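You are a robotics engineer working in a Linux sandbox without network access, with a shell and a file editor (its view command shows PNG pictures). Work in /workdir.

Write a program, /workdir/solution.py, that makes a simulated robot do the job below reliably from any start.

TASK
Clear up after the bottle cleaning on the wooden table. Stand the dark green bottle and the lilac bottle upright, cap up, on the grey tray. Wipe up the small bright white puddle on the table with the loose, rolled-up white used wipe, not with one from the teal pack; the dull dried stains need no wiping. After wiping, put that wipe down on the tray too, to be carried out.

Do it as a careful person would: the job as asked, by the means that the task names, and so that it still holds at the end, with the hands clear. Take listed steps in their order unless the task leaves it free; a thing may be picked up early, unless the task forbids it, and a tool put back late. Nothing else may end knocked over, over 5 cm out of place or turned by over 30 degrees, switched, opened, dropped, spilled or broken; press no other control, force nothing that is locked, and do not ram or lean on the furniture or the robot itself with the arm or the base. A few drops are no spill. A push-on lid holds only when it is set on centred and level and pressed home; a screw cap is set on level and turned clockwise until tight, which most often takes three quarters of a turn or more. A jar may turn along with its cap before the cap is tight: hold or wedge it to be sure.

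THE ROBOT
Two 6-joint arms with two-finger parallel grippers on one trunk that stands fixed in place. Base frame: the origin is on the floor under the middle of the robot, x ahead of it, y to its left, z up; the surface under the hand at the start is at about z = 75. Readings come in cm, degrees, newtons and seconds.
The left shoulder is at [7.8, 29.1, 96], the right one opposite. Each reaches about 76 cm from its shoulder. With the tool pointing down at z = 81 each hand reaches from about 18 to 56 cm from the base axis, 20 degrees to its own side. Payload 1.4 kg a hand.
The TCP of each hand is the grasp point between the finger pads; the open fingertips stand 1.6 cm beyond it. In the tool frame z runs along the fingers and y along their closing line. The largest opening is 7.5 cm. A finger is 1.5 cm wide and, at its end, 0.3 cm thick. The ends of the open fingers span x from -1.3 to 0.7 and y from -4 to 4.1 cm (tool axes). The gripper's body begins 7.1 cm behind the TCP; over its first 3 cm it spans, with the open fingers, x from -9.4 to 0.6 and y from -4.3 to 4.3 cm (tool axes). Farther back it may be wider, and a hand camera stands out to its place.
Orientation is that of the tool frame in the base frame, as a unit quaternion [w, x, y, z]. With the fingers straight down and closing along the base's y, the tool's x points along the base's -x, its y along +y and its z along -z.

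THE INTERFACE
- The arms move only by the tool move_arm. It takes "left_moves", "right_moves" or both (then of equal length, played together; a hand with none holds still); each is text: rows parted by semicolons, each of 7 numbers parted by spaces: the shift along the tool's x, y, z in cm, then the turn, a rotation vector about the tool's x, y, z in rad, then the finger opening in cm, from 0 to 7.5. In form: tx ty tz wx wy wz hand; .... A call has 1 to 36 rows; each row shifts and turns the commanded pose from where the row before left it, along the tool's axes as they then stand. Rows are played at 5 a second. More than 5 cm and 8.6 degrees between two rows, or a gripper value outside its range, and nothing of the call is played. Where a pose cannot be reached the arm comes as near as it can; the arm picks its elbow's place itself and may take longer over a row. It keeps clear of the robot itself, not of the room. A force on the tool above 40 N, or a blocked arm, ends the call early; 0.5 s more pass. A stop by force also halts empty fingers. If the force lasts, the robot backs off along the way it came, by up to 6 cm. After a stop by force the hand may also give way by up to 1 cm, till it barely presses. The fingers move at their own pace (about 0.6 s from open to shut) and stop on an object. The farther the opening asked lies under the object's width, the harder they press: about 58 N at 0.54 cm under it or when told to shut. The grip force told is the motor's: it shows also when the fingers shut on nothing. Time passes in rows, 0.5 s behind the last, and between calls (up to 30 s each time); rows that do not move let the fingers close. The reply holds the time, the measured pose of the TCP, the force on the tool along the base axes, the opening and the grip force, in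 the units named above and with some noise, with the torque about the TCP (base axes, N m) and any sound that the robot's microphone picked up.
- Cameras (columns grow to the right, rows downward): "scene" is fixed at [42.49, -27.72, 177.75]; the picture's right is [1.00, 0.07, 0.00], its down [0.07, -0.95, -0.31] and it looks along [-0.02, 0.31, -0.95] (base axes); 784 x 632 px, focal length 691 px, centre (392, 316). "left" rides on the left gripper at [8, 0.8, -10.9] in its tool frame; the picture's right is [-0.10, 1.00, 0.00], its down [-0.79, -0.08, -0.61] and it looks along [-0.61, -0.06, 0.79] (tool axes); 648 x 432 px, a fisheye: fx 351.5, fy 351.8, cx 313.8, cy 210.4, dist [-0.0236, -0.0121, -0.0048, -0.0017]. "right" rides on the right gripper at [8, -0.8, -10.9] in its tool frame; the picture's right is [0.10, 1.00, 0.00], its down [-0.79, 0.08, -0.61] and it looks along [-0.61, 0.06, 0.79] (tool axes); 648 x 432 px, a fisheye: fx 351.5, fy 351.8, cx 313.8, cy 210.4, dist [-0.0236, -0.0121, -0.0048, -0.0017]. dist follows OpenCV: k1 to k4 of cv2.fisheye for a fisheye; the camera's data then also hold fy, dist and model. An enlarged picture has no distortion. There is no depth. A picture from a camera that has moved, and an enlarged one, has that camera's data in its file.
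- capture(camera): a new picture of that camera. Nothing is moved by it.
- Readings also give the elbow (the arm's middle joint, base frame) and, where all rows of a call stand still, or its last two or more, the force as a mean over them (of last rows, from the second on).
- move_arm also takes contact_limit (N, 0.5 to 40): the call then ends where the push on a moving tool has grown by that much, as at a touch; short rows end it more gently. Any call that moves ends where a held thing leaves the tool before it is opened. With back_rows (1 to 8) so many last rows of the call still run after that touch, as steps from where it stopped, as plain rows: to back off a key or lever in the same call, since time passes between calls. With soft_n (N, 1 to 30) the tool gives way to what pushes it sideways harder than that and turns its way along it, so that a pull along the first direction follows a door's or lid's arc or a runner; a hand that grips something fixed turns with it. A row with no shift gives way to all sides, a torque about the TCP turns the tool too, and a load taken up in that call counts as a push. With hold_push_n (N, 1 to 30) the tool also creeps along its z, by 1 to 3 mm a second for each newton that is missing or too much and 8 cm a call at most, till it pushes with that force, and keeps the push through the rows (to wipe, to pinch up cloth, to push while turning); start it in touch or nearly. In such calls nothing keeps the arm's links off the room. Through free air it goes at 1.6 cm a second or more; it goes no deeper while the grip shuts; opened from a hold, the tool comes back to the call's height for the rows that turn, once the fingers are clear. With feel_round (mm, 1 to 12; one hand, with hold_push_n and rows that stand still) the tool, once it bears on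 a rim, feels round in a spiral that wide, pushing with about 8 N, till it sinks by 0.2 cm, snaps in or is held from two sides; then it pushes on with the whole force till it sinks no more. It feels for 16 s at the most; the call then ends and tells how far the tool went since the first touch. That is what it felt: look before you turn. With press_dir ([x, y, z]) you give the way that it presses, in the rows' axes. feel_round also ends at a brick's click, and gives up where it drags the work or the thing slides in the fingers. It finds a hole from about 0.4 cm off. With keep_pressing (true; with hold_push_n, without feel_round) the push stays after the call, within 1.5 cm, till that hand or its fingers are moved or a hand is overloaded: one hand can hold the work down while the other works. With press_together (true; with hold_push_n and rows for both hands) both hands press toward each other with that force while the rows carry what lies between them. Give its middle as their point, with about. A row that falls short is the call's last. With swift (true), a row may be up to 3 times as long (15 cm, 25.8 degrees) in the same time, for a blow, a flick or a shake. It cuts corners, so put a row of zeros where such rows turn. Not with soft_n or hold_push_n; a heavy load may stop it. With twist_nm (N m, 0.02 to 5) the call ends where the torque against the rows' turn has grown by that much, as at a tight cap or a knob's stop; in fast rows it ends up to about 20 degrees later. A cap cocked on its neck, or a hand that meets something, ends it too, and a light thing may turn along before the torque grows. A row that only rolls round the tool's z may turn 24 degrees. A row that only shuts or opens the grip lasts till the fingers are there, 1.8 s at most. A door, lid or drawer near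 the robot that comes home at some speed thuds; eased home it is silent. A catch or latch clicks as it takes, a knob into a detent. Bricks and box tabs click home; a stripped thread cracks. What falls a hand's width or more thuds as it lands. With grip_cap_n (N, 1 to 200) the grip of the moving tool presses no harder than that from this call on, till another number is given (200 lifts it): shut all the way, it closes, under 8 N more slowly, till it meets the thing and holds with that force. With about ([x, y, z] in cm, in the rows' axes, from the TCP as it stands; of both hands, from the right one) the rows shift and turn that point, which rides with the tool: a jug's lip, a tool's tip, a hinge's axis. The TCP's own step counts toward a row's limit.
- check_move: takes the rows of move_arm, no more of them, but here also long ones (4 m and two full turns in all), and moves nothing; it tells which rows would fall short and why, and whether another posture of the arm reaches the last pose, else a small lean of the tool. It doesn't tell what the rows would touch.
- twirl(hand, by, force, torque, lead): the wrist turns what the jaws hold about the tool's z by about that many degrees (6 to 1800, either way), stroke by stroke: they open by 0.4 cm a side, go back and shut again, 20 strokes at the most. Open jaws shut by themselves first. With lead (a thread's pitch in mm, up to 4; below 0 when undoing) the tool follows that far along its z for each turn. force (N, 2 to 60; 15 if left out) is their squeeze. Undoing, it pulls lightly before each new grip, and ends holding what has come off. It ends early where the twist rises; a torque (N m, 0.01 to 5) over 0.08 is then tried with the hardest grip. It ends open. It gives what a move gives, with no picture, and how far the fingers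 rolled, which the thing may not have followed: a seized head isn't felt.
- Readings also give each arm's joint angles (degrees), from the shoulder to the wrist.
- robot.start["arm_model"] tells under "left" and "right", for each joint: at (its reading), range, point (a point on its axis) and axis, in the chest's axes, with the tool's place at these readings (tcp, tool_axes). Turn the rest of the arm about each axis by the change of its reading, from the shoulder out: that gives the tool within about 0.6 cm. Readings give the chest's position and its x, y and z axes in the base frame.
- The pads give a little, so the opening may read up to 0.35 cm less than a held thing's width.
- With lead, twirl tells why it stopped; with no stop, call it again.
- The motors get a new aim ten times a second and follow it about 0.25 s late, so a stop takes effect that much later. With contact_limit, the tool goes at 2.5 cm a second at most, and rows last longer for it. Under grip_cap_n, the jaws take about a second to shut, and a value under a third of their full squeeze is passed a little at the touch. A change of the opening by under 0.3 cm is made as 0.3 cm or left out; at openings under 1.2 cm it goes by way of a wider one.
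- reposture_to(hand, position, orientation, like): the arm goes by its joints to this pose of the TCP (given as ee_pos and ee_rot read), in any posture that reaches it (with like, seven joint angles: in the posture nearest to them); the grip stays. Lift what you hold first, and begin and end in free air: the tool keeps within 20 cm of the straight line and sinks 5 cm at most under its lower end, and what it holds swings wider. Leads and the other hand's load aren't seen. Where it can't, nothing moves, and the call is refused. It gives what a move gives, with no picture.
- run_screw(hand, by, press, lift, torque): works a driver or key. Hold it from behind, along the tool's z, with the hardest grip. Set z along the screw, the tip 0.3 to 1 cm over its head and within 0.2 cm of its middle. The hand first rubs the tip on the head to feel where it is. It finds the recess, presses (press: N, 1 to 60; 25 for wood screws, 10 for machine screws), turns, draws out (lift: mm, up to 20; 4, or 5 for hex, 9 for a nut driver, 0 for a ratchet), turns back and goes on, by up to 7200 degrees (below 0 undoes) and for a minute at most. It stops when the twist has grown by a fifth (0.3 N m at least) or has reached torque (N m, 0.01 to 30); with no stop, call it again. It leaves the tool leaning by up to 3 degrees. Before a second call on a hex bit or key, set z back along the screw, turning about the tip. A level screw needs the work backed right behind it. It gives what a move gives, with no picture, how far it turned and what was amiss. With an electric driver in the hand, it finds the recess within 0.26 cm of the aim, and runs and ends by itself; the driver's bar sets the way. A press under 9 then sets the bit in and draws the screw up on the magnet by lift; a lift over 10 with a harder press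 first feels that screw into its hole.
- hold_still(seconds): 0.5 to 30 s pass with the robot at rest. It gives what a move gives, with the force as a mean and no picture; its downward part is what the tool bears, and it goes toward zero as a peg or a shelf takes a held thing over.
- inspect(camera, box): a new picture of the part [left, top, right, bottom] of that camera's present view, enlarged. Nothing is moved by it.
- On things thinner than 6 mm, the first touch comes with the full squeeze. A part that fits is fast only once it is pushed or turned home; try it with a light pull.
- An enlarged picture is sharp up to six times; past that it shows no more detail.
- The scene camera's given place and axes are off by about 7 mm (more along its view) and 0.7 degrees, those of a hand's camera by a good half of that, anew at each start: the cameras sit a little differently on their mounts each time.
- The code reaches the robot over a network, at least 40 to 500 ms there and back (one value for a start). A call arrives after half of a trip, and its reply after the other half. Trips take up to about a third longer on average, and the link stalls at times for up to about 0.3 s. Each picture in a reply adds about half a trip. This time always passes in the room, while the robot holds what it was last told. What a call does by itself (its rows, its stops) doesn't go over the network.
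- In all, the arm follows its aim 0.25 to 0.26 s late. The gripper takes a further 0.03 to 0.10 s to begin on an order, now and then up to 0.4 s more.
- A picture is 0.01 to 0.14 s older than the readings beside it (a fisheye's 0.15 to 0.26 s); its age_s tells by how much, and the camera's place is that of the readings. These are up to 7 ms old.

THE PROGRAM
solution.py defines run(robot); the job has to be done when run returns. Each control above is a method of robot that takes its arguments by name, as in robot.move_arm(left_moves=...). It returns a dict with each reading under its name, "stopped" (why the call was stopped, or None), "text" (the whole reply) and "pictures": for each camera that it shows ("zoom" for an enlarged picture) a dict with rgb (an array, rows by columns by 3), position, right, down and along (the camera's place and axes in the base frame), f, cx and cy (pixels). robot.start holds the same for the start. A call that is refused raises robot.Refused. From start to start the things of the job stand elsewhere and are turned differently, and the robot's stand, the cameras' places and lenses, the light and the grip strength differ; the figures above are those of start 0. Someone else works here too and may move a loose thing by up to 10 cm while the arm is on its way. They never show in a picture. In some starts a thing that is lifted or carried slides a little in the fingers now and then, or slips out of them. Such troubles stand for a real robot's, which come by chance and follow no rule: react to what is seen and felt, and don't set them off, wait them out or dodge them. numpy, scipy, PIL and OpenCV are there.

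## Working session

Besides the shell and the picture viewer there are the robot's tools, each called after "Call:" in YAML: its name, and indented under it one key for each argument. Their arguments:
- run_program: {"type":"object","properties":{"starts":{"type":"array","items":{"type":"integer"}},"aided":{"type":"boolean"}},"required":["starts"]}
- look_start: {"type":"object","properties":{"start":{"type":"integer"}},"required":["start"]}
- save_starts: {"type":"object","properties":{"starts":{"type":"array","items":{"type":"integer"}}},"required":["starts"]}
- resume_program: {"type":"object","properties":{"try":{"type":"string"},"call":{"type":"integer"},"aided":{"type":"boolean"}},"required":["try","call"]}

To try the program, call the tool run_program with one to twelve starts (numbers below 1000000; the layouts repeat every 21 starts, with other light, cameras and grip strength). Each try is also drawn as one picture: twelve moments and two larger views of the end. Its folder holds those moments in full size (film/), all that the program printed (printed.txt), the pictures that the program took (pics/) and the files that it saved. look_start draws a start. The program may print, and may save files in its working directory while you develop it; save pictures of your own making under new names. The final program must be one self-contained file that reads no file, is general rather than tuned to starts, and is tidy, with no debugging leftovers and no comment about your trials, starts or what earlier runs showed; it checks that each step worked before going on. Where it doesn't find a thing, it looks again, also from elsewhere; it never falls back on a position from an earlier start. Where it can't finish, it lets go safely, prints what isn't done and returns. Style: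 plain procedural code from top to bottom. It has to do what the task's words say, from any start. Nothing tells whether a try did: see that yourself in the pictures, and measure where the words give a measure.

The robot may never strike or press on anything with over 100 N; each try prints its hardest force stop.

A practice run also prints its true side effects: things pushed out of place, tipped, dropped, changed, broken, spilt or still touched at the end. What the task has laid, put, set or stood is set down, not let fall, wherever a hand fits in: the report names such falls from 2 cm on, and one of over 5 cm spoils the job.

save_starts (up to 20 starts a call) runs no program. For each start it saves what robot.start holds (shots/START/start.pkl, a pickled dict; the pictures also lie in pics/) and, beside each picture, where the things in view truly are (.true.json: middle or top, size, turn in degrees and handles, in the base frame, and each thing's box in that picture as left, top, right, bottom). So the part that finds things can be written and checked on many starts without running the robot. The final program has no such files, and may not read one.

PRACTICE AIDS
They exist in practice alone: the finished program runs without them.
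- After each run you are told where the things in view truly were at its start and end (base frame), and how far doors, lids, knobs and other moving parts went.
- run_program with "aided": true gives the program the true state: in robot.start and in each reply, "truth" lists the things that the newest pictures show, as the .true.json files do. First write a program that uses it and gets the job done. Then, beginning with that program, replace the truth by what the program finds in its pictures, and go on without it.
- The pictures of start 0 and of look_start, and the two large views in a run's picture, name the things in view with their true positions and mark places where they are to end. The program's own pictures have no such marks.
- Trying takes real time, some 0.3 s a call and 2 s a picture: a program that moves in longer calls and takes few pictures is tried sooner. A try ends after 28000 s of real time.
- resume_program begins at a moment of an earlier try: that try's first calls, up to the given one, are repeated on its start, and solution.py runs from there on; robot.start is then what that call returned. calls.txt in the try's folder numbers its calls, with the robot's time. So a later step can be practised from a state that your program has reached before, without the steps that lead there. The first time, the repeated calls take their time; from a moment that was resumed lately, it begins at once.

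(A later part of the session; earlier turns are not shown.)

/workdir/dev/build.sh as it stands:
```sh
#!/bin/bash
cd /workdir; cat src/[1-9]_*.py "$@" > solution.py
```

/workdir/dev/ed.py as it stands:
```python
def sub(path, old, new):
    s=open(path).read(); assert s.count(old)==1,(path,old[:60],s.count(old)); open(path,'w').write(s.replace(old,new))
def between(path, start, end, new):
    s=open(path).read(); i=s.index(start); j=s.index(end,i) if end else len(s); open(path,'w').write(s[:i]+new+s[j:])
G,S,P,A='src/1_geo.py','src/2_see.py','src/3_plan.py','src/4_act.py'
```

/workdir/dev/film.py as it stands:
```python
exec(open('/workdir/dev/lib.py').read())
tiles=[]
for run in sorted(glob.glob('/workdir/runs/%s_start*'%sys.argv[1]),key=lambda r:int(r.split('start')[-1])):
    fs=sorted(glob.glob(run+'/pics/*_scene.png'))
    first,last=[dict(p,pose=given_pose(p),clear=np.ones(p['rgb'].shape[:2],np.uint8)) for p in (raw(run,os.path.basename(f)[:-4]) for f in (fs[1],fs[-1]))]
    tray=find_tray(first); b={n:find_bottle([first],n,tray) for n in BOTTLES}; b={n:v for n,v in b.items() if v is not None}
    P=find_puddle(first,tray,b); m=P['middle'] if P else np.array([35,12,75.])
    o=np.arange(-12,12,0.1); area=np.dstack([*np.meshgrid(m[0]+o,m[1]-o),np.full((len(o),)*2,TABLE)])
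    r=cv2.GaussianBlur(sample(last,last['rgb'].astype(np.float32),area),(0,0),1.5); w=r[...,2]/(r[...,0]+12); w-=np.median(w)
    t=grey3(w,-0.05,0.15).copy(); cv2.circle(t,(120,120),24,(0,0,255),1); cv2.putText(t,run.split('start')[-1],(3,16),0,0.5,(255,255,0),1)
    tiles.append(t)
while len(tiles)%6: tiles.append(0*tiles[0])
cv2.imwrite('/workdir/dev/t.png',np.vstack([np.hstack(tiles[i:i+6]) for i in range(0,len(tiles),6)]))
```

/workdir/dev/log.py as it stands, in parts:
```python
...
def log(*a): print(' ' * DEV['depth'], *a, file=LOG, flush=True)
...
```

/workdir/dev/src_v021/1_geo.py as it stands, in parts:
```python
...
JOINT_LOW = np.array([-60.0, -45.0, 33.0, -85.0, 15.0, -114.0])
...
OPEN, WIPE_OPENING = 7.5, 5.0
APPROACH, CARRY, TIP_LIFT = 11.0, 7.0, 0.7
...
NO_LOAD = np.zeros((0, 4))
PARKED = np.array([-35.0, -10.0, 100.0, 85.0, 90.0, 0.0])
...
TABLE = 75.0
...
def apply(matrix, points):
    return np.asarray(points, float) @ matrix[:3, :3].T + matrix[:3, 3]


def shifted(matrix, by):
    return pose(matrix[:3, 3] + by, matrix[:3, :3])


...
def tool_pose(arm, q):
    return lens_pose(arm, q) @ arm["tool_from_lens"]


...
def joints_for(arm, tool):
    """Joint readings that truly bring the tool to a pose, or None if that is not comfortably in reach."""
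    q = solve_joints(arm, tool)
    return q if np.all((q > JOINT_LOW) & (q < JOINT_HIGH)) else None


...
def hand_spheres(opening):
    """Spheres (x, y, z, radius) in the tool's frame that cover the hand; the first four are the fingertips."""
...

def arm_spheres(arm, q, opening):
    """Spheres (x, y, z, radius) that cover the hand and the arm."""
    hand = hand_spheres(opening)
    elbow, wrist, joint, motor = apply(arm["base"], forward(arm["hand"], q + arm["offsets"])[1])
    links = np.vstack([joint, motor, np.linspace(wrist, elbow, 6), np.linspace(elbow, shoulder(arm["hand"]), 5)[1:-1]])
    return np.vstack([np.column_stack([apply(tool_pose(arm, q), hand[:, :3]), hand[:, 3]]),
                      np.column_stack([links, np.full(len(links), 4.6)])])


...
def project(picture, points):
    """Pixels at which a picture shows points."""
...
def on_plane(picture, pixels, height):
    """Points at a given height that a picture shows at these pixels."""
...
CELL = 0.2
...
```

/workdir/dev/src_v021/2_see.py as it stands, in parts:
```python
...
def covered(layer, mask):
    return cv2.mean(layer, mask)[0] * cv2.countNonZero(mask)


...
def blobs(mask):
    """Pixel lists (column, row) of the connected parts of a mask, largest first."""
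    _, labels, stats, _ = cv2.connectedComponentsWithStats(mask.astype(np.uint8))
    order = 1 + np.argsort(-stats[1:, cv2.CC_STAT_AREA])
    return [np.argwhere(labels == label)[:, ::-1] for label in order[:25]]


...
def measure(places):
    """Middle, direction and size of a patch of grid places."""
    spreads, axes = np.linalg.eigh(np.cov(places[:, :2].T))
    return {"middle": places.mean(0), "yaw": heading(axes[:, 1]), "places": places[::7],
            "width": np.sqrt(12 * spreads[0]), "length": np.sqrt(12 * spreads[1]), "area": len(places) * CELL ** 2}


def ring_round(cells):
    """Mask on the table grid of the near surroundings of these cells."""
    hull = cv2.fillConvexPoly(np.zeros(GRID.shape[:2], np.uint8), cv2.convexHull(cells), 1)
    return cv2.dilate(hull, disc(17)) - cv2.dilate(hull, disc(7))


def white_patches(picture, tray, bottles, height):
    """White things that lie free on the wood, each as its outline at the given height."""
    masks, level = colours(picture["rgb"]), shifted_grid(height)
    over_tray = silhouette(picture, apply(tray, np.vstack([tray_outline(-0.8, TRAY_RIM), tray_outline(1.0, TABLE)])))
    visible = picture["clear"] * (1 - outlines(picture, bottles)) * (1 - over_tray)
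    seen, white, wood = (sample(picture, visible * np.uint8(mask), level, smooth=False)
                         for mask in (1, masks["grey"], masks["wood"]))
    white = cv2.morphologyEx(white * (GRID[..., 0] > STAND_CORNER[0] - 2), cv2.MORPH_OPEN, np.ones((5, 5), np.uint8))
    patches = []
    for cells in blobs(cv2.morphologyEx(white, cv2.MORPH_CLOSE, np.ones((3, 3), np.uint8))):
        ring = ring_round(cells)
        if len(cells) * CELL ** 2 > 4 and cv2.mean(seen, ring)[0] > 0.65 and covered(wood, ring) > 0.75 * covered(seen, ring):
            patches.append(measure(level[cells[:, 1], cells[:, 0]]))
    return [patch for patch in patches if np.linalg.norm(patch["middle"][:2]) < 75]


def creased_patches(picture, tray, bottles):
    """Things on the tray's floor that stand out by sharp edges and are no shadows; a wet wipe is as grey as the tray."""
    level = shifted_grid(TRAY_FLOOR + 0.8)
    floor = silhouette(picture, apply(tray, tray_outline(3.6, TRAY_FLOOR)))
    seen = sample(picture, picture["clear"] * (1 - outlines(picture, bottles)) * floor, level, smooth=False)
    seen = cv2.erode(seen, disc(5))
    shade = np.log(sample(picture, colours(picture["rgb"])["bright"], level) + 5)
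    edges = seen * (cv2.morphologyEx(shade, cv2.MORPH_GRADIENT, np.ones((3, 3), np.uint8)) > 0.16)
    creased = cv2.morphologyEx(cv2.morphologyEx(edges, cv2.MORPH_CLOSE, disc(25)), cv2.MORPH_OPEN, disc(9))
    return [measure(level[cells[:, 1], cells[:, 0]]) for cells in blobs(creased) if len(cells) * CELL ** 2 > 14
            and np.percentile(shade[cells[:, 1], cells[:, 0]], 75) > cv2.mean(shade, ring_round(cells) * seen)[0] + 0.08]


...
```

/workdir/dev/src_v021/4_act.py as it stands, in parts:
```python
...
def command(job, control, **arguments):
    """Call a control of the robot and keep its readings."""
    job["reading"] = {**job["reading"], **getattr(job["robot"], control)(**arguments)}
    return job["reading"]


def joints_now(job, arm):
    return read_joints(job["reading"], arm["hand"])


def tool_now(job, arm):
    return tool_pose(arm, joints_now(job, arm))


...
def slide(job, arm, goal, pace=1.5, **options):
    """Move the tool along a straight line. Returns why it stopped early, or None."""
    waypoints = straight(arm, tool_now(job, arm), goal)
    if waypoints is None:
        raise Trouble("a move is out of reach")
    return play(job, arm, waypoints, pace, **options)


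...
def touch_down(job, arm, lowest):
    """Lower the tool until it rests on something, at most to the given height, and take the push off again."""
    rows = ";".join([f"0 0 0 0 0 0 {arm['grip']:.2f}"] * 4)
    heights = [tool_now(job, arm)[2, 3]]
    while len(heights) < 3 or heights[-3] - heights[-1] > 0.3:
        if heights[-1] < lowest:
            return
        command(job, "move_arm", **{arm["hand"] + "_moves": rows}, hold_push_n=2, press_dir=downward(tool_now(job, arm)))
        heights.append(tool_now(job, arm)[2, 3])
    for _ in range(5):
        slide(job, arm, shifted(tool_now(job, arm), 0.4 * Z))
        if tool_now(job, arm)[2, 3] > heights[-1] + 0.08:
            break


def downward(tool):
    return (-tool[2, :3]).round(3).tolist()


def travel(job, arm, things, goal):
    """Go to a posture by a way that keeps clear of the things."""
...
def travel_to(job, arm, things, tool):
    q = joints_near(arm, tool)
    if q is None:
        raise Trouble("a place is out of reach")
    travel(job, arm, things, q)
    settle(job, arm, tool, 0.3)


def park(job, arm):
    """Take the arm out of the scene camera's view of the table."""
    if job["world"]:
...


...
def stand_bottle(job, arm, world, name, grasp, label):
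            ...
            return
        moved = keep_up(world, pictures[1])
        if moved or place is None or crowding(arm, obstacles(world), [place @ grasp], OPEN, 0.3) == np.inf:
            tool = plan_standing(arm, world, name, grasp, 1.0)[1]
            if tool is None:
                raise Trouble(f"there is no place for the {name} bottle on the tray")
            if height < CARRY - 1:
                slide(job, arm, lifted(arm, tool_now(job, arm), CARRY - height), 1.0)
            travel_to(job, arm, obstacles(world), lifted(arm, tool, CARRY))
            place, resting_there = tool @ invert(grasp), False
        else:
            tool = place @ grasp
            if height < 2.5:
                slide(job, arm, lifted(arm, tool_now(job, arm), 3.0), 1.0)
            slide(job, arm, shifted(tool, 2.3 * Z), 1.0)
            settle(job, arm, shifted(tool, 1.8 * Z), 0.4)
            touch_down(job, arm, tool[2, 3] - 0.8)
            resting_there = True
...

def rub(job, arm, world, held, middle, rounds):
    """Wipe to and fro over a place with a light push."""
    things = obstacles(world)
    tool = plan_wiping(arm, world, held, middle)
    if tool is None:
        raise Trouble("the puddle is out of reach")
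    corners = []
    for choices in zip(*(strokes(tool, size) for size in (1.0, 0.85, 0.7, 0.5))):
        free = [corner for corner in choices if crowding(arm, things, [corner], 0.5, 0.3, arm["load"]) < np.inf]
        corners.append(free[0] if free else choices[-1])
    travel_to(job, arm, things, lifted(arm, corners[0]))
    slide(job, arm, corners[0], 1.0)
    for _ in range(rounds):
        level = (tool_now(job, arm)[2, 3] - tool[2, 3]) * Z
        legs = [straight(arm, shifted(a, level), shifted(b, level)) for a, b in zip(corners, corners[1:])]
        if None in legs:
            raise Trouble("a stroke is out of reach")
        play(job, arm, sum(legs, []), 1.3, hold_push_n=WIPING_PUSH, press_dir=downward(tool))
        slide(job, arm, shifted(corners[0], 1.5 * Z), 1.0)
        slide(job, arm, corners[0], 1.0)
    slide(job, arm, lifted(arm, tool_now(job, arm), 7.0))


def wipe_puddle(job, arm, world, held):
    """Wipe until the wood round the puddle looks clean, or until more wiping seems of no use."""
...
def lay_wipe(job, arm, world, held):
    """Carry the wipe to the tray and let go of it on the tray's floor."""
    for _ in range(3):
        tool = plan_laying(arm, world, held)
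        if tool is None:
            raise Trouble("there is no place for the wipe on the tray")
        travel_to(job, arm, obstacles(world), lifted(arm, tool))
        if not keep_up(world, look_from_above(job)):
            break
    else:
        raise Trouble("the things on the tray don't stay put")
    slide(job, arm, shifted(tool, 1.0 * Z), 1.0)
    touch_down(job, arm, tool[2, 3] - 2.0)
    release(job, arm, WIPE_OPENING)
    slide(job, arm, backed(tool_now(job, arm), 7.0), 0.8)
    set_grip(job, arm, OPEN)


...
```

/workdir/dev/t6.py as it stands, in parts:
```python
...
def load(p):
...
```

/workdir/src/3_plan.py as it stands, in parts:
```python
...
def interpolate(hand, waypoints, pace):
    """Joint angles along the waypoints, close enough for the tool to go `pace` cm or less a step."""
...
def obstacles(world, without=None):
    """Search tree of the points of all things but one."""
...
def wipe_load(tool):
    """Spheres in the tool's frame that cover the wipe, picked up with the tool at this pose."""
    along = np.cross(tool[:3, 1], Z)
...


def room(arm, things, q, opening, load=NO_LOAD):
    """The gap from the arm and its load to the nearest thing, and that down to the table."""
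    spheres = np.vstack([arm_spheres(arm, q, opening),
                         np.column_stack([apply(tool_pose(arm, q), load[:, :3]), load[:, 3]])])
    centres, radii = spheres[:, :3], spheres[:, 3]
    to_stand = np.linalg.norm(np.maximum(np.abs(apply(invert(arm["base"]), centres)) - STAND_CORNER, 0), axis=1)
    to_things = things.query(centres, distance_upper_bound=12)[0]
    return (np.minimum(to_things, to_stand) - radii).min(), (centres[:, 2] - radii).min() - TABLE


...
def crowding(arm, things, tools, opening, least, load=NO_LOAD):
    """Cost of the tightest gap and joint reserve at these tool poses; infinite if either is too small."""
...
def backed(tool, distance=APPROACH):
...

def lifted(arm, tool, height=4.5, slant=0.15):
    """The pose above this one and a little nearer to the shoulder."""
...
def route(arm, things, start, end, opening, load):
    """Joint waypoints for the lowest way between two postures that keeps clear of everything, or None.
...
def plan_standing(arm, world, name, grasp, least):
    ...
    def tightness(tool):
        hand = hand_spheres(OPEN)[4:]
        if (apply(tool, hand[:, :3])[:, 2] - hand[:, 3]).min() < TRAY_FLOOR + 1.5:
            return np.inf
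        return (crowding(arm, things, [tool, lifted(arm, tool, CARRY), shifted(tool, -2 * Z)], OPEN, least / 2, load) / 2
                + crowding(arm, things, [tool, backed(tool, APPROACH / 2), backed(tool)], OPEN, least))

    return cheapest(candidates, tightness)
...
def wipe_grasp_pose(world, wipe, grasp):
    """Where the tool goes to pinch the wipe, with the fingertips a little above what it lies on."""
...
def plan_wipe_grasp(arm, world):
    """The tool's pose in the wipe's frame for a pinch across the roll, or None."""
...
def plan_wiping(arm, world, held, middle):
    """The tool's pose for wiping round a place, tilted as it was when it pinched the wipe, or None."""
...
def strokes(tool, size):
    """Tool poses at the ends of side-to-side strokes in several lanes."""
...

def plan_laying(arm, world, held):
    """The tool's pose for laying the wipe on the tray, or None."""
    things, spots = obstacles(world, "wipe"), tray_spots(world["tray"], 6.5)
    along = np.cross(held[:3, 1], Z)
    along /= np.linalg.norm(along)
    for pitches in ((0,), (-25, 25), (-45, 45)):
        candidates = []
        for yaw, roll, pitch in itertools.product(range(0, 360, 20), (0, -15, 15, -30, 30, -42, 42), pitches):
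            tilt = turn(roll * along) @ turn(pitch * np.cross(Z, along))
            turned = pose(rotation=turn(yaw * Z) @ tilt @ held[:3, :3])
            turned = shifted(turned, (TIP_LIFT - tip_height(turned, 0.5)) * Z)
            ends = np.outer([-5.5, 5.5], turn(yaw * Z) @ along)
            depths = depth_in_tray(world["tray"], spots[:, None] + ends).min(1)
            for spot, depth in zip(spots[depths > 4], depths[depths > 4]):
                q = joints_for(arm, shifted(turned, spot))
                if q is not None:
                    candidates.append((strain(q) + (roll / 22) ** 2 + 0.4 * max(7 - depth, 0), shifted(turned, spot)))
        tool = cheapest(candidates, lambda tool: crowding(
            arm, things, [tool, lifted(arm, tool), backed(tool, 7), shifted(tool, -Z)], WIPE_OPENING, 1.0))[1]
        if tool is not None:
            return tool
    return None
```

View /workdir/dev/t2.png

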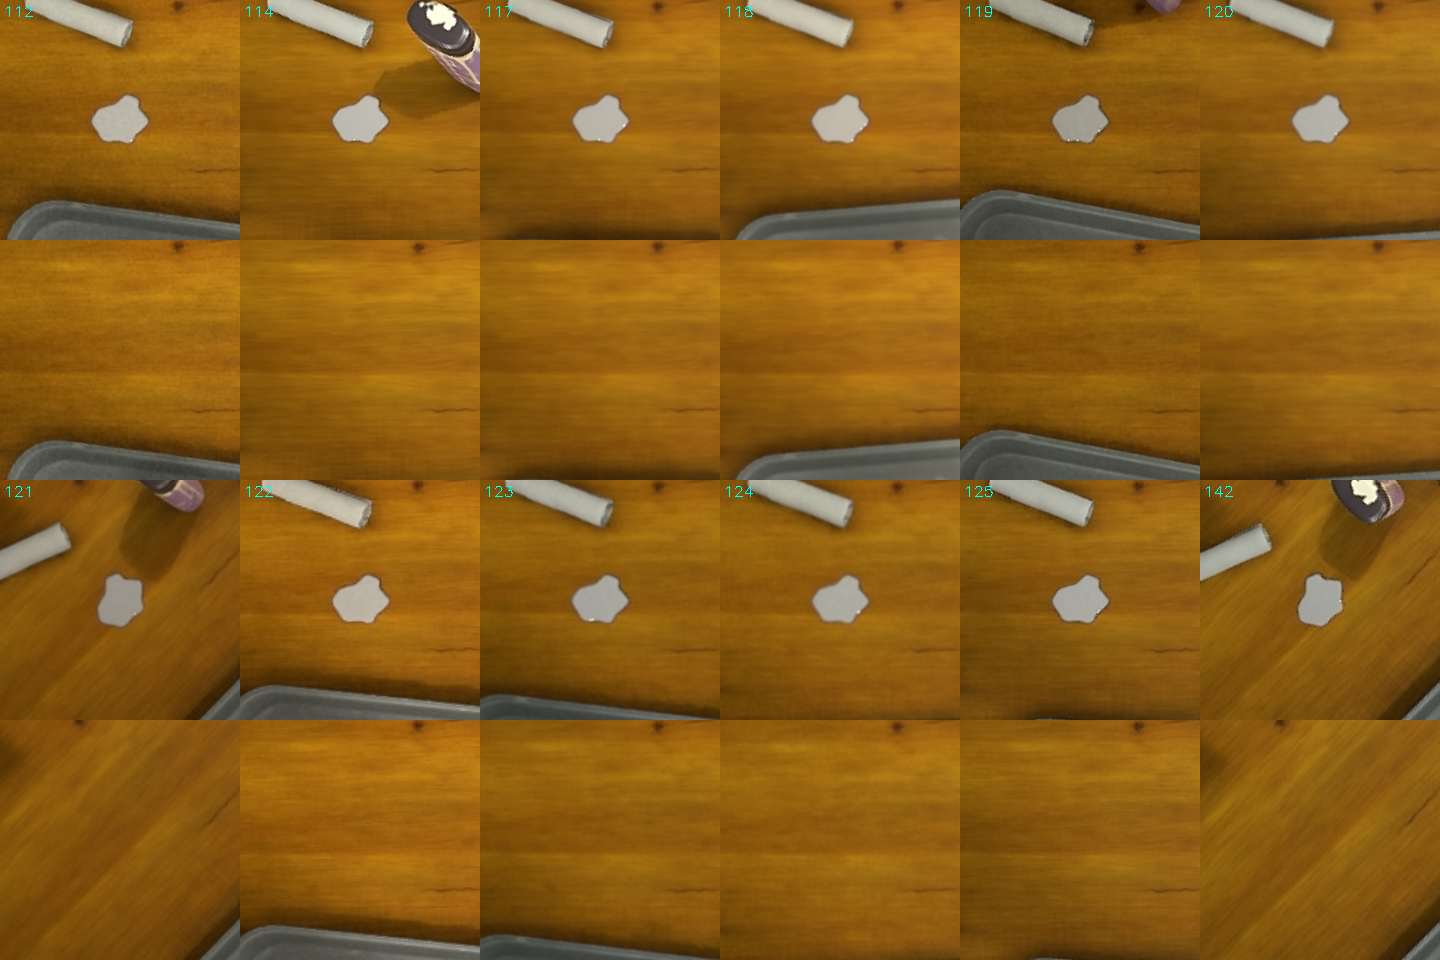

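View /workdir/dev/t.png

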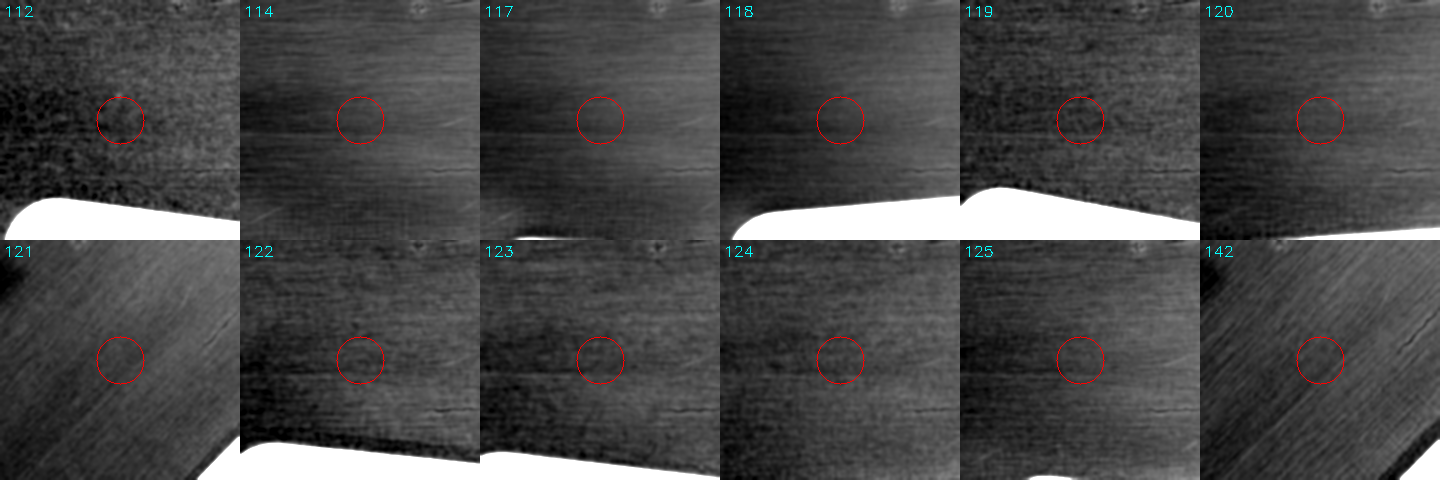

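View /workdir/runs/022_start121/film.png

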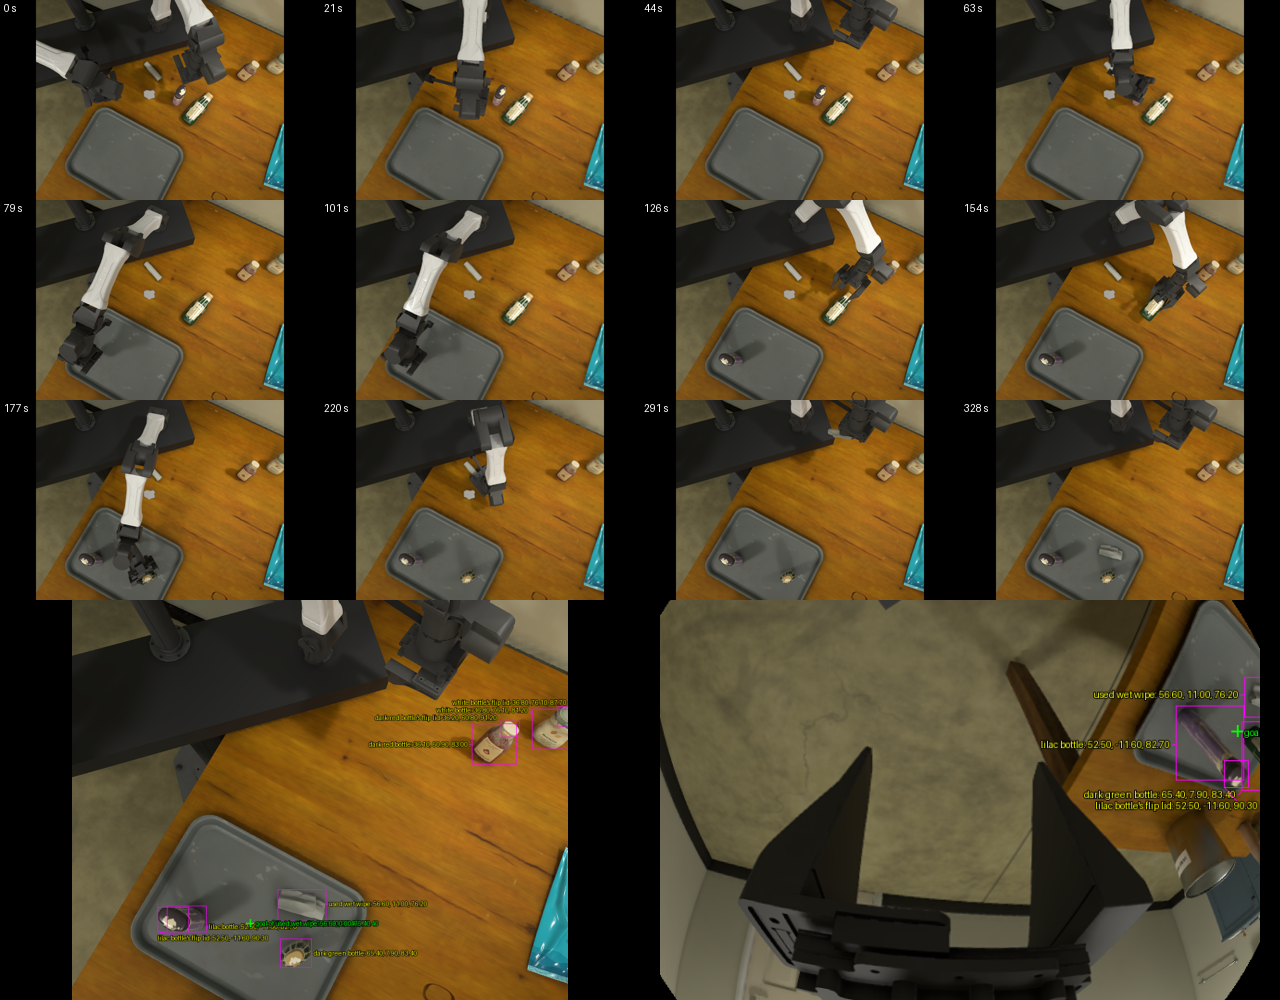

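```bash
cd /workdir && for s in 114 118 120 124 112; do echo == $s; grep -n -A400 "> pick_wipe" runs/022_start$s/log.txt | grep -v capture | cut -c1-110 | awk '/rub|lay_wipe|smears|pick_wipe/{p=14} p>0{print; p--}' | head -0; done; grep -A200 "> pick_wipe" runs/022_start120/log.txt | cut -c1-120 | head -130
```

```text
== 114
== 118
== 120
== 124
== 112
 > pick_wipe
  > travel
   #141 t195 n8 [30.71 26.78 88.48] F [ 3.4 -0.3  1.3] w 7.5 
  #142 t196 n1 [30.73 26.81 88.07] F [-3.   1.5 -0.6] w 7.5 
  #143 t196 n1 [31.35 26.66 88.36] F [-6.4  2.3  0.1] w 7.5 
  #145 capture {'camera': 'left'}
  = find_wipe [31.44 26.61 76.2 ] 10.2x2.6 yaw 159 (0.1s)
  #146 t200 n3 [31.36 26.66 88.4 ] F [-1.5  0.1 -0.8] w 4.99 
  > creep
   #147 t201 n3 [31.74 26.5  86.6 ] F [-0.3  0.9  1.7] w 4.99 
   #148 t202 n1 [31.43 26.57 86.22] F [0.7 0.3 2. ] w 4.99 
   #149 t203 n3 [31.63 26.67 84.12] F [-2.4 -1.4  2. ] w 4.99 
   #150 t205 n3 [31.41 26.56 81.98] F [0.2 0.3 2. ] w 4.99 
   #151 t206 n3 [31.33 26.58 79.88] F [-0.3 -0.4  1.6] w 4.99 
   #152 t208 n3 [31.46 26.56 77.67] F [0.6 0.3 2.7] w 4.99 
  > touch_down
   #153 t210 n4 [31.44 26.57 77.22] F [-0.9  0.   2.7] w 4.99 
   #154 t211 n4 [31.45 26.61 76.79] F [-0.1  0.9  2. ] w 4.99 
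   #155 t212 n4 [31.48 26.51 76.54] F [-0.1  0.7  4.9] w 4.99 
   #156 t214 n4 [31.5  26.56 76.5 ] F [-0.2  0.5  5.8] w 4.99 
   #157 t215 n1 [31.46 26.61 76.55] F [1.6 0.1 1.2] w 4.99 
   #158 t216 n1 [31.52 26.6  76.63] F [ 4.8 -0.2 -1.3] w 4.99 
  #159 t217 n1 [31.28 26.65 76.87] F [ 3.9 -0.9 -2.4] w 4.99 
  #160 t218 n1 [31.2  26.71 77.16] F [ 2.8 -1.8 -3.6] w 4.99 
  #161 t218 n1 [31.21 26.6  77.2 ] F [ 0.2  0.8 -1.8] w 4.99 
  #162 t219 n1 [31.59 26.63 77.32] F [-1.2 -0.4 -2. ] w 4.99 
  #163 t223 n3 [31.79 26.51 77.41] F [0.9 0.4 0.2] w 0.42 
  #164 t225 n5 [31.09 26.72 81.62] F [ 0.8 -0.6 -3.5] w 0.42 
 > rub
  > travel
   #165 t226 n3 [35.   22.09 82.14] F [-5.1  2.4 -0.8] w 0.42 
  #166 t227 n1 [34.78 22.13 82.04] F [-3.1  1.9  1.3] w 0.42 
  #167 t229 n5 [35.69 21.87 77.44] F [-0.5  0.1  1.4] w 0.42 
  #168 t236 n36 [34.69 15.21 76.87] F [ 0.  -4.9  7. ] w 0.42 
  #169 t238 n4 [35.62 19.78 76.8 ] F [ 3.4 -6.4  6.1] w 0.42 
  #170 t239 n3 [35.08 23.57 77.35] F [ 2.8 -0.9 -2.5] w 0.42 
  #171 t240 n2 [35.31 22.52 77.37] F [ 1.6  0.4 -3.1] w 0.42 
  #172 t248 n36 [34.96 13.86 76.84] F [ 1.8 -5.9  6.9] w 0.42 
  #173 t250 n5 [36.32 19.42 76.78] F [ 3.  -5.9  8.3] w 0.42 
  #174 t251 n4 [35.03 23.81 77.18] F [ 0.3  1.  -1.1] w 0.42 
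  #175 t252 n2 [35.21 22.65 77.42] F [-3.6  1.3  0. ] w 0.42 
  #176 t260 n36 [34.97 13.74 76.89] F [ 2.9 -6.3  5.9] w 0.42 
  #177 t262 n5 [36.33 19.29 76.8 ] F [ 0.4 -4.6  8. ] w 0.42 
  #178 t264 n4 [34.97 23.78 77.35] F [ 5.5 -2.4 -3.5] w 0.42 
  #179 t265 n2 [35.06 22.71 77.33] F [ 2.3 -1.  -0.9] w 0.42 
  #180 t272 n36 [35.03 13.79 76.88] F [ 1.7 -5.2  6. ] w 0.42 
  #181 t274 n5 [36.34 19.31 76.77] F [ 2.  -5.7  8.6] w 0.42 
  #182 t276 n4 [35.05 23.92 77.27] F [ 3.6 -1.4 -1.4] w 0.42 
  #183 t277 n3 [34.89 22.67 77.33] F [-2.7  0.   0.3] w 0.42 
  #184 t279 n5 [34.04 22.83 84.08] F [-0.1  1.1 -2. ] w 0.42 
 > travel
  #185 t282 n14 [ 21.61  41.98 103.54] F [ 1.  -1.7 -1.3] w 0.42 
 #186 capture {'camera': 'scene'}
 = keep_up False (0.1s)
 = find_smears n=289 (0.0s)
 > rub
  > travel
   #187 t286 n15 [37.79 22.13 82.75] F [1.3 1.3 1.1] w 0.42 
  #188 t287 n1 [37.39 21.97 81.89] F [-3.2  2.5  0.8] w 0.42 
  #189 t289 n5 [38.23 21.82 77.5 ] F [-0.5  0.6  0.8] w 0.42 
  #190 t297 n36 [39.05 14.77 76.81] F [ 1.3 -2.2  7.4] w 0.42 
  #191 t298 n4 [39.02 19.36 76.81] F [ 3.2 -5.6  7.3] w 0.42 
  #192 t300 n4 [36.88 23.55 77.23] F [ 6.4 -1.4 -2.9] w 0.42 
  #193 t301 n3 [37.36 22.54 77.24] F [-2.  -0.4 -1.1] w 0.42 
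  #194 t309 n36 [40.21 13.11 76.84] F [ 3.6 -5.7  6.8] w 0.42 
  #195 t311 n5 [40.29 18.63 76.73] F [ 2.9 -4.9  8.7] w 0.42 
  #196 t312 n5 [36.73 23.68 77.13] F [-0.2  0.3 -1.1] w 0.42 
  #197 t314 n3 [37.34 22.46 77.26] F [ 0.2 -0.4 -2.3] w 0.42 
  #198 t315 n5 [36.39 22.57 84.09] F [ 0.5 -0.6 -3.7] w 0.42 
 > travel
  #199 t319 n14 [ 21.71  42.34 103.48] F [ 0.9 -1.4 -1.5] w 0.42 
 #200 capture {'camera': 'scene'}
 = keep_up False (0.2s)
 = find_smears [] (0.0s)
 > lay_wipe
  > travel
   #201 t326 n26 [32.66 -4.03 82.91] F [-5.   6.8  0.2] w 0.42 
  #202 t327 n1 [32.55 -4.32 82.42] F [ 0.3 -0.5  0.5] w 0.42 
  #203 t327 n1 [32.47 -4.26 82.2 ] F [-2.   3.3  1.3] w 0.42 
  #204 capture {'camera': 'scene'}
  = keep_up False (0.1s)
  #205 t329 n4 [32.45 -4.68 78.78] F [-0.9  1.8  1.5] w 0.42 
  > touch_down
   #206 t331 n4 [32.46 -4.8  77.8 ] F [-1.8  3.1  2. ] w 0.42 
   #207 t332 n4 [32.46 -4.8  77.48] F [-2.8  4.4  4.8] w 0.42 
   #208 t334 n4 [32.43 -4.76 77.45] F [-0.4  1.5  5.3] w 0.42 
   #209 t335 n4 [32.45 -4.79 77.44] F [-2.2  1.6  5.3] w 0.42 
   #210 t336 n1 [32.49 -4.71 77.45] F [0.5 0.1 4.2] w 0.42 
   #211 t337 n1 [32.48 -4.7  77.53] F [ 0.6 -1.1  2.6] w 0.42 
  > release
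   #212 t339 n3 [32.38 -4.81 77.49] F [-1.7  2.3  1.5] w 1.01 
   #213 t340 n3 [32.34 -4.75 77.35] F [-3.3  4.7  2.6] w 5.02 
  #214 t343 n9 [32.18 -4.5  82.87] F [-0.2 -0.1 -1.6] w 5.02 
  #215 t344 n3 [32.19 -4.65 83.07] F [ 2.7 -2.2 -1. ] w 7.5 
 > survey
  > travel
   #216 t348 n18 [ 22.02  42.38 103.63] F [5.4 1.7 1.8] w 7.5 
  #217 capture {'camera': 'scene'}
  = find_tray P[ 39.86 -11.04   0.  ] z[0. 0. 1.] y[-0.07  1.    0.  ] (0.1s)
   = find_bottle green P[ 29.63 -21.33  75.4 ] z[0. 0. 1.] y[-0.89 -0.46  0.  ] (0.3s)
  = follow_bottle green P[ 29.63 -21.33  75.4 ] z[0. 0. 1.] y[-0.89 -0.46  0.  ] (0.3s)
   = find_bottle lilac None (0.0s)
  = follow_bottle lilac P[51.   -4.79 75.4 ] z[0. 0. 1.] y[-0.71 -0.71  0.  ] (0.1s)
  = find_wipe [32.18 -3.97 76.2 ] 9.9x5.8 yaw 159 (0.1s)
 TRUE []
 = find_wipe [32.18 -3.97 76.2 ] 9.9x5.8 yaw 159 (0.1s)
 > travel
  #218 t350 n1 [ 21.71  42.26 103.64] F [2.6 1.4 2.6] w 7.5 
```

```bash
cd /workdir && python - <<'E'
import sys; sys.path.insert(0,'dev')
from ed import *
sub(P,'''def plan_laying(''','''def plan_aside(arm, world, q, middle):
    """The posture swung outward until the scene camera sees all round a place, or the parked one if there is none."""
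    things, scene = obstacles(world), world["scene"]
    for swing in np.arange(q[0], JOINT_LOW[0], -4.0):
        aside = np.r_[swing, q[1:]]
        spheres = arm_spheres(arm, aside, 0.5, arm["load"])
        hidden = on_plane(scene, project(scene, spheres[:, :3]), TABLE)
        in_sight = (np.linalg.norm(hidden - middle, axis=1) - 1.5 * spheres[:, 3]).min() > 11.0
        if in_sight and room(arm, things, aside, 0.5, arm["load"])[0] > 3.0:
            return aside
    return PARKED


def plan_laying(''')
sub(G,'''def arm_spheres(arm, q, opening):
    """Spheres (x, y, z, radius) that cover the hand and the arm."""
    hand = hand_spheres(opening)
''','''def arm_spheres(arm, q, opening, load=NO_LOAD):
    """Spheres (x, y, z, radius) that cover the hand, its load and the arm."""
    hand = np.vstack([hand_spheres(opening), load])
''')
sub(P,'''    spheres = np.vstack([arm_spheres(arm, q, opening),
                         np.column_stack([apply(tool_pose(arm, q), load[:, :3]), load[:, 3]])])
''','''    spheres = arm_spheres(arm, q, opening, load)
''')
sub(A,'''        rub(job, arm, world, held, middle, rounds)
        park(job, arm)
''','''        rub(job, arm, world, held, middle, rounds)
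        travel(job, arm, obstacles(world), plan_aside(arm, world, joints_now(job, arm), puddle))
''')
sub(A,'''    slide(job, arm, lifted(arm, tool_now(job, arm), 7.0))


def wipe_puddle''','''    slide(job, arm, lifted(arm, tool_now(job, arm)))


def wipe_puddle''')
E
cat > dev/t29.py <<'E'
import sys,pickle,glob; import numpy as np
exec(''.join(open('src/%s.py'%n).read() for n in ('1_geo','2_see','3_plan','4_act')))
np.set_printoptions(suppress=True,precision=1,linewidth=200)
for d in sorted(glob.glob('runs/022_*')):
    arm=pickle.load(open(d+'/01_arm.pkl','rb')); W=pickle.load(open(sorted(glob.glob(d+'/*world.pkl'))[-2],'rb'))
    Gr=plan_wipe_grasp(arm,W); T=wipe_grasp_pose(W,W['wipe'],Gr); arm['load']=wipe_load(T); W['wipe']=None
    pud=W['puddle']['middle']; Pw=plan_wiping(arm,W,T,pud); q=joints_for(arm,lifted(arm,strokes(Pw,1)[0]))
    a=plan_aside(arm,W,q,pud); way=route(arm,obstacles(W),q,a,0.5,arm['load'])
    L=plan_laying(arm,W,T); q2=joints_for(arm,lifted(arm,L)); way2=route(arm,obstacles(W),a,q2,0.5,arm['load'])
    hs=lambda a,w:np.array([room(arm,obstacles(W),x,0.5,arm['load'])[1] for x in interpolate('left',[a,*w],5.0)]).round().astype(int)
    print(d[-3:],pud[:2],tool_pose(arm,a)[:3,3],q[0].round(),a[0].round(),hs(q,way),hs(a,way2))
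E
python dev/t29.py
```

```text
112 [34.9  9.9] [37.4 24.2 81.8] 22.0 6.0 [5 5 5 5] [5 5 5 5 5 5 5 5 5 5 5 5 5 5 5 5 5 5 5 5 5 5 5]
114 [34.6  9.3] [43.  24.  81.9] 32.0 12.0 [5 5 5 5] [5 5 5 5 5 6 6 6 6 6 6 6 6 6 6 6 5 5]
117 [36.4 10.9] [39.1 25.4 81.9] 24.0 8.0 [5 5 5 5] [5 5 5 5 5 5 5 6 6 6 6 6 6 6 6 6 6 6 6 6 5 5 5]
118 [34.   9.2] [35.3 23.  81.8] 23.0 7.0 [5 5 5 5] [5 5 5 5 5 5 5 5 5]
119 [36.2 19.5] [36.5 31.3 81.8] 8.0 -4.0 [5 5 5] [5 5 5 5 5 5 5 5]
120 [34.9 16.5] [36.3 30.2 81.8] 16.0 0.0 [5 5 5 5] [5 5 5 5 6 6 5 5 5]
121 [31.2 17.9] [27.5 33.6 82.2] -0.0 -32.0 [5 5 5 5 5 5] [5 5 5 5 5 5 5 5 5 5 5 5 5 5 5 6 6 6 6 6 6 6 6 6 6 7 6 6 6 6 6]
122 [33.7 15.4] [34.8 29.6 81.8] 16.0 0.0 [5 5 5 5] [5 5 5 5 5 5 5 5 5]
123 [35.9 14.6] [37.1 26.6 81.8] 16.0 4.0 [5 5 5] [5 5 5 5 5 5 5 5]
124 [33.7 20.7] [38.5 34.5 81.8] 18.0 -2.0 [5 5 5 5] [5 5 5 5 5 5 5 5 5]
125 [35.2 10.7] [37.4 22.8 81.8] 23.0 11.0 [5 5 5] [5 5 6 6 6 6 6 6 5]
142 [32.  18.1] [28.7 35.1 82. ] 6.0 -26.0 [5 5 5 5 5 5] [5 5 6 6 6 6 6 6 6 6 5]
```

```bash
cd /workdir && python - <<'E'
import sys; sys.path.insert(0,'dev')
from ed import *
sub(P,'''.min() > 11.0
''','''.min() > 14.0
''')
sub(A,'''    slide(job, arm, lifted(arm, tool_now(job, arm)))


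def wipe_puddle''','''    slide(job, arm, lifted(arm, tool_now(job, arm), CARRY))


def wipe_puddle''')
sub(A,'''        travel_to(job, arm, obstacles(world), lifted(arm, tool))
        if not keep_up''','''        travel_to(job, arm, obstacles(world), lifted(arm, tool, CARRY))
        if not keep_up''')
sub(P,'''            arm, things, [tool, lifted(arm, tool), backed(tool, 7), shifted(tool, -Z)], WIPE_OPENING, 1.0))[1]''',
'''            arm, things, [tool, lifted(arm, tool, CARRY), backed(tool, 7), shifted(tool, -Z)], WIPE_OPENING, 1.0))[1]''')
# line lengths
sub(S,'''        if len(cells) * CELL ** 2 > 4 and cv2.mean(seen, ring)[0] > 0.65 and covered(wood, ring) > 0.75 * covered(seen, ring):
''','''        lies_free = cv2.mean(seen, ring)[0] > 0.65 and covered(wood, ring) > 0.75 * covered(seen, ring)
        if lies_free and len(cells) * CELL ** 2 > 4:
''')
sub(S,'''    """Things on the tray's floor that stand out by sharp edges and are no shadows; a wet wipe is as grey as the tray."""''',
'''    """Things on the tray that stand out by sharp edges and are no shadows; a wet wipe is as grey as the tray."""''')
sub(S,'''    return [measure(level[cells[:, 1], cells[:, 0]]) for cells in blobs(creased) if len(cells) * CELL ** 2 > 14
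            and np.percentile(shade[cells[:, 1], cells[:, 0]], 75) > cv2.mean(shade, ring_round(cells) * seen)[0] + 0.08]
''','''    patches = []
    for cells in blobs(creased):
        at = cells[:, 1], cells[:, 0]
        is_light = np.percentile(shade[at], 75) > cv2.mean(shade, ring_round(cells) * seen)[0] + 0.08
        if is_light and len(cells) * CELL ** 2 > 14:
            patches.append(measure(level[at]))
    return patches
''')
sub(P,'''        return (crowding(arm, things, [tool, lifted(arm, tool, CARRY), shifted(tool, -2 * Z)], OPEN, least / 2, load) / 2
                + crowding(arm, things, [tool, backed(tool, APPROACH / 2), backed(tool)], OPEN, least))
''','''        way_down = [tool, lifted(arm, tool, CARRY), shifted(tool, -2 * Z)]
        return (crowding(arm, things, way_down, OPEN, least / 2, load) / 2
                + crowding(arm, things, [tool, backed(tool, APPROACH / 2), backed(tool)], OPEN, least))
''')
sub(A,'''        command(job, "move_arm", **{arm["hand"] + "_moves": rows}, hold_push_n=2, press_dir=downward(tool_now(job, arm)))
''','''        command(job, "move_arm", **{arm["hand"] + "_moves": rows},
                hold_push_n=2, press_dir=downward(tool_now(job, arm)))
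''')
E
sed -i 's/lifted(arm,strokes(Pw,1)\[0\])/lifted(arm,strokes(Pw,1)[0],CARRY)/; s/lifted(arm,L))/lifted(arm,L,CARRY))/' dev/t29.py dev/t26.py
python dev/t29.py; awk 'length>120{print FILENAME": "FNR": "length}' src/*.py
cat > dev/wslip.py <<'E'

# ---- dev: imitate the wipe slipping out once, at one of several moments
CASE = {}
_play = play
def play(job, arm, waypoints, pace, **options):
    if not CASE:
        k = int(job['robot'].start['pictures']['scene']['rgb'].sum()) % 6
        CASE.update(at=['lift', 'rub1', 'rub2', 'aside', 'carry', 'hover'][k], done=False, rubs=0); log('CASE', CASE)
    if len(arm['load']) == 5 and not CASE['done']:
        import sys as _s
        names = [_s._getframe(n).f_code.co_name for n in range(1, 7)]
        pressing = 'hold_push_n' in options
        CASE['rubs'] += pressing
        share = None
        if CASE['at'] == 'lift' and 'rub' in names and 'travel' in names: share = 0.5
        if CASE['at'] == 'rub1' and pressing: share = 0.3
        if CASE['at'] == 'rub2' and pressing and CASE['rubs'] == 3: share = 0.6
        if CASE['at'] == 'aside' and 'wipe_puddle' in names[:3] and 'travel' in names: share = 0.8
        if CASE['at'] == 'carry' and 'lay_wipe' in names and 'travel' in names: share = 0.6
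        if CASE['at'] == 'hover' and 'lay_wipe' in names and 'travel' in names: share = 0.8
        if share is not None:
            CASE['done'] = True
            qs = interpolate('left', [joints_now(job, arm), *waypoints], 1.0); n = int(share * (len(qs) - 1))
            if n: _play(job, arm, list(qs[1:n + 1]), pace, **options)
            log('SLIP at', tool_now(job, arm)[:3, 3])
            command(job, 'move_arm', left_moves='0 0 0 0 0 0 4;0 0 0 0 0 0 4;0 0 -2 0 0 0 4;0 0 -2 0 0 0 4')
            command(job, 'move_arm', left_moves='0 0 0 0 0 0 0;0 0 0 0 0 0 0')
            return _play(job, arm, [joints_now(job, arm) + 0.2], pace)
    return _play(job, arm, waypoints, pace, **options)
E
dev/build.sh; python dev/t26.py 0 21 jitter
```

```text
112 [34.9  9.9] [37.3 26.5 84.3] 22.0 2.0 [7 7 7 7] [7 7 7 7 7 7 7 7 7 7 7 7 7 7 7 7 7 7 7 7 7 7 8 8]
114 [34.6  9.3] [42.9 26.6 84.4] 32.0 8.0 [7 7 7 7 7] [7 7 7 7 7 7 7 7 7 7 7 7 7 7 7 7 7 8 8]
117 [36.4 10.9] [39.  27.8 84.4] 24.0 4.0 [7 7 7 7] [7 7 7 7 7 7 7 7 7 7 7 7 7 7 7 7 7 7 7 7 7 8 8 8]
118 [34.   9.2] [35.2 25.2 84.3] 23.0 3.0 [7 7 7 7] [7 8 8 8 8 8 8 8 8]
119 [36.2 19.5] [36.1 31.2 84.3] 8.0 -4.0 [7 7 7] [7 8 8 8 8 8 8 8]
120 [34.9 16.5] [35.9 32.3 84.3] 16.0 -4.0 [7 7 7 7] [7 8 8 8 8 8 8 8 8]
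121 [31.2 17.9] [26.4 36.6 84.6] -0.0 -40.0 [8 8 8 8 8 8 8] [8 8 7 7 7 7 7 7 6 6 6 6 6 6 6 6 6 6 6 6 6 7 7 7 7 7 8 8 8 8 8 8]
122 [33.7 15.4] [34.4 31.8 84.3] 16.0 -4.0 [7 7 7 7] [7 8 8 8 8 8 8 8 8]
123 [35.9 14.6] [36.8 28.8 84.3] 16.0 -0.0 [7 7 7 7] [7 8 8 8 8 8 8 8]
124 [33.7 20.7] [37.8 36.7 84.3] 18.0 -6.0 [7 7 7 7 7] [7 7 8 8 8 8 8 8 8 8]
125 [35.2 10.7] [37.5 25.1 84.3] 23.0 7.0 [7 7 7 7] [7 7 7 7 8 8 8 8 8]
142 [32.  18.1] [27.4 38.  84.5] 6.0 -34.0 [7 8 8 8 8 7 7] [7 8 8 8 9 9 9 8 8 8 8]
4 L4 H7-15 green h9.0 lean70 [ 26 -28] c1.3 H7-7 lilac h10.0 lean45 [ 43 -14] c0.0 lay [ 33 -13] tilt15
9 L9 H6-7 lilac h11.0 lean35 [ 49 -12] c6.2 H7-22 green h9.0 lean70 [ 37 -29] c4.6 lay [ 39 -14] tilt15
```

```bash
cd /workdir && python - <<'E'
import pickle
by={}
for s in range(45,100):
    if s in (46,47,51,58,72,79): continue
    st=pickle.load(open('shots/%d/start.pkl'%s,'rb')); by.setdefault(int(st['pictures']['scene']['rgb'].sum())%6,[]).append((s,s%21))
for k in sorted(by): print(k,by[k])
E
dev/build.sh dev/log.py dev/wslip.py; python -c "import ast;ast.parse(open('solution.py').read())"
```

```text
0 [(45, 3), (60, 18), (63, 0), (68, 5), (73, 10), (76, 13), (77, 14), (89, 5), (93, 9), (94, 10)]
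1 [(54, 12), (56, 14), (61, 19), (74, 11), (80, 17), (85, 1), (97, 13)]
2 [(52, 10), (65, 2), (71, 8), (81, 18), (88, 4), (96, 12), (98, 14), (99, 15)]
3 [(55, 13), (57, 15), (66, 3), (67, 4), (75, 12), (84, 0)]
4 [(48, 6), (50, 8), (59, 17), (62, 20), (69, 6), (70, 7), (78, 15), (82, 19), (83, 20), (86, 2), (95, 11)]
5 [(49, 7), (53, 11), (64, 1), (87, 3), (90, 6), (91, 7), (92, 8)]
```

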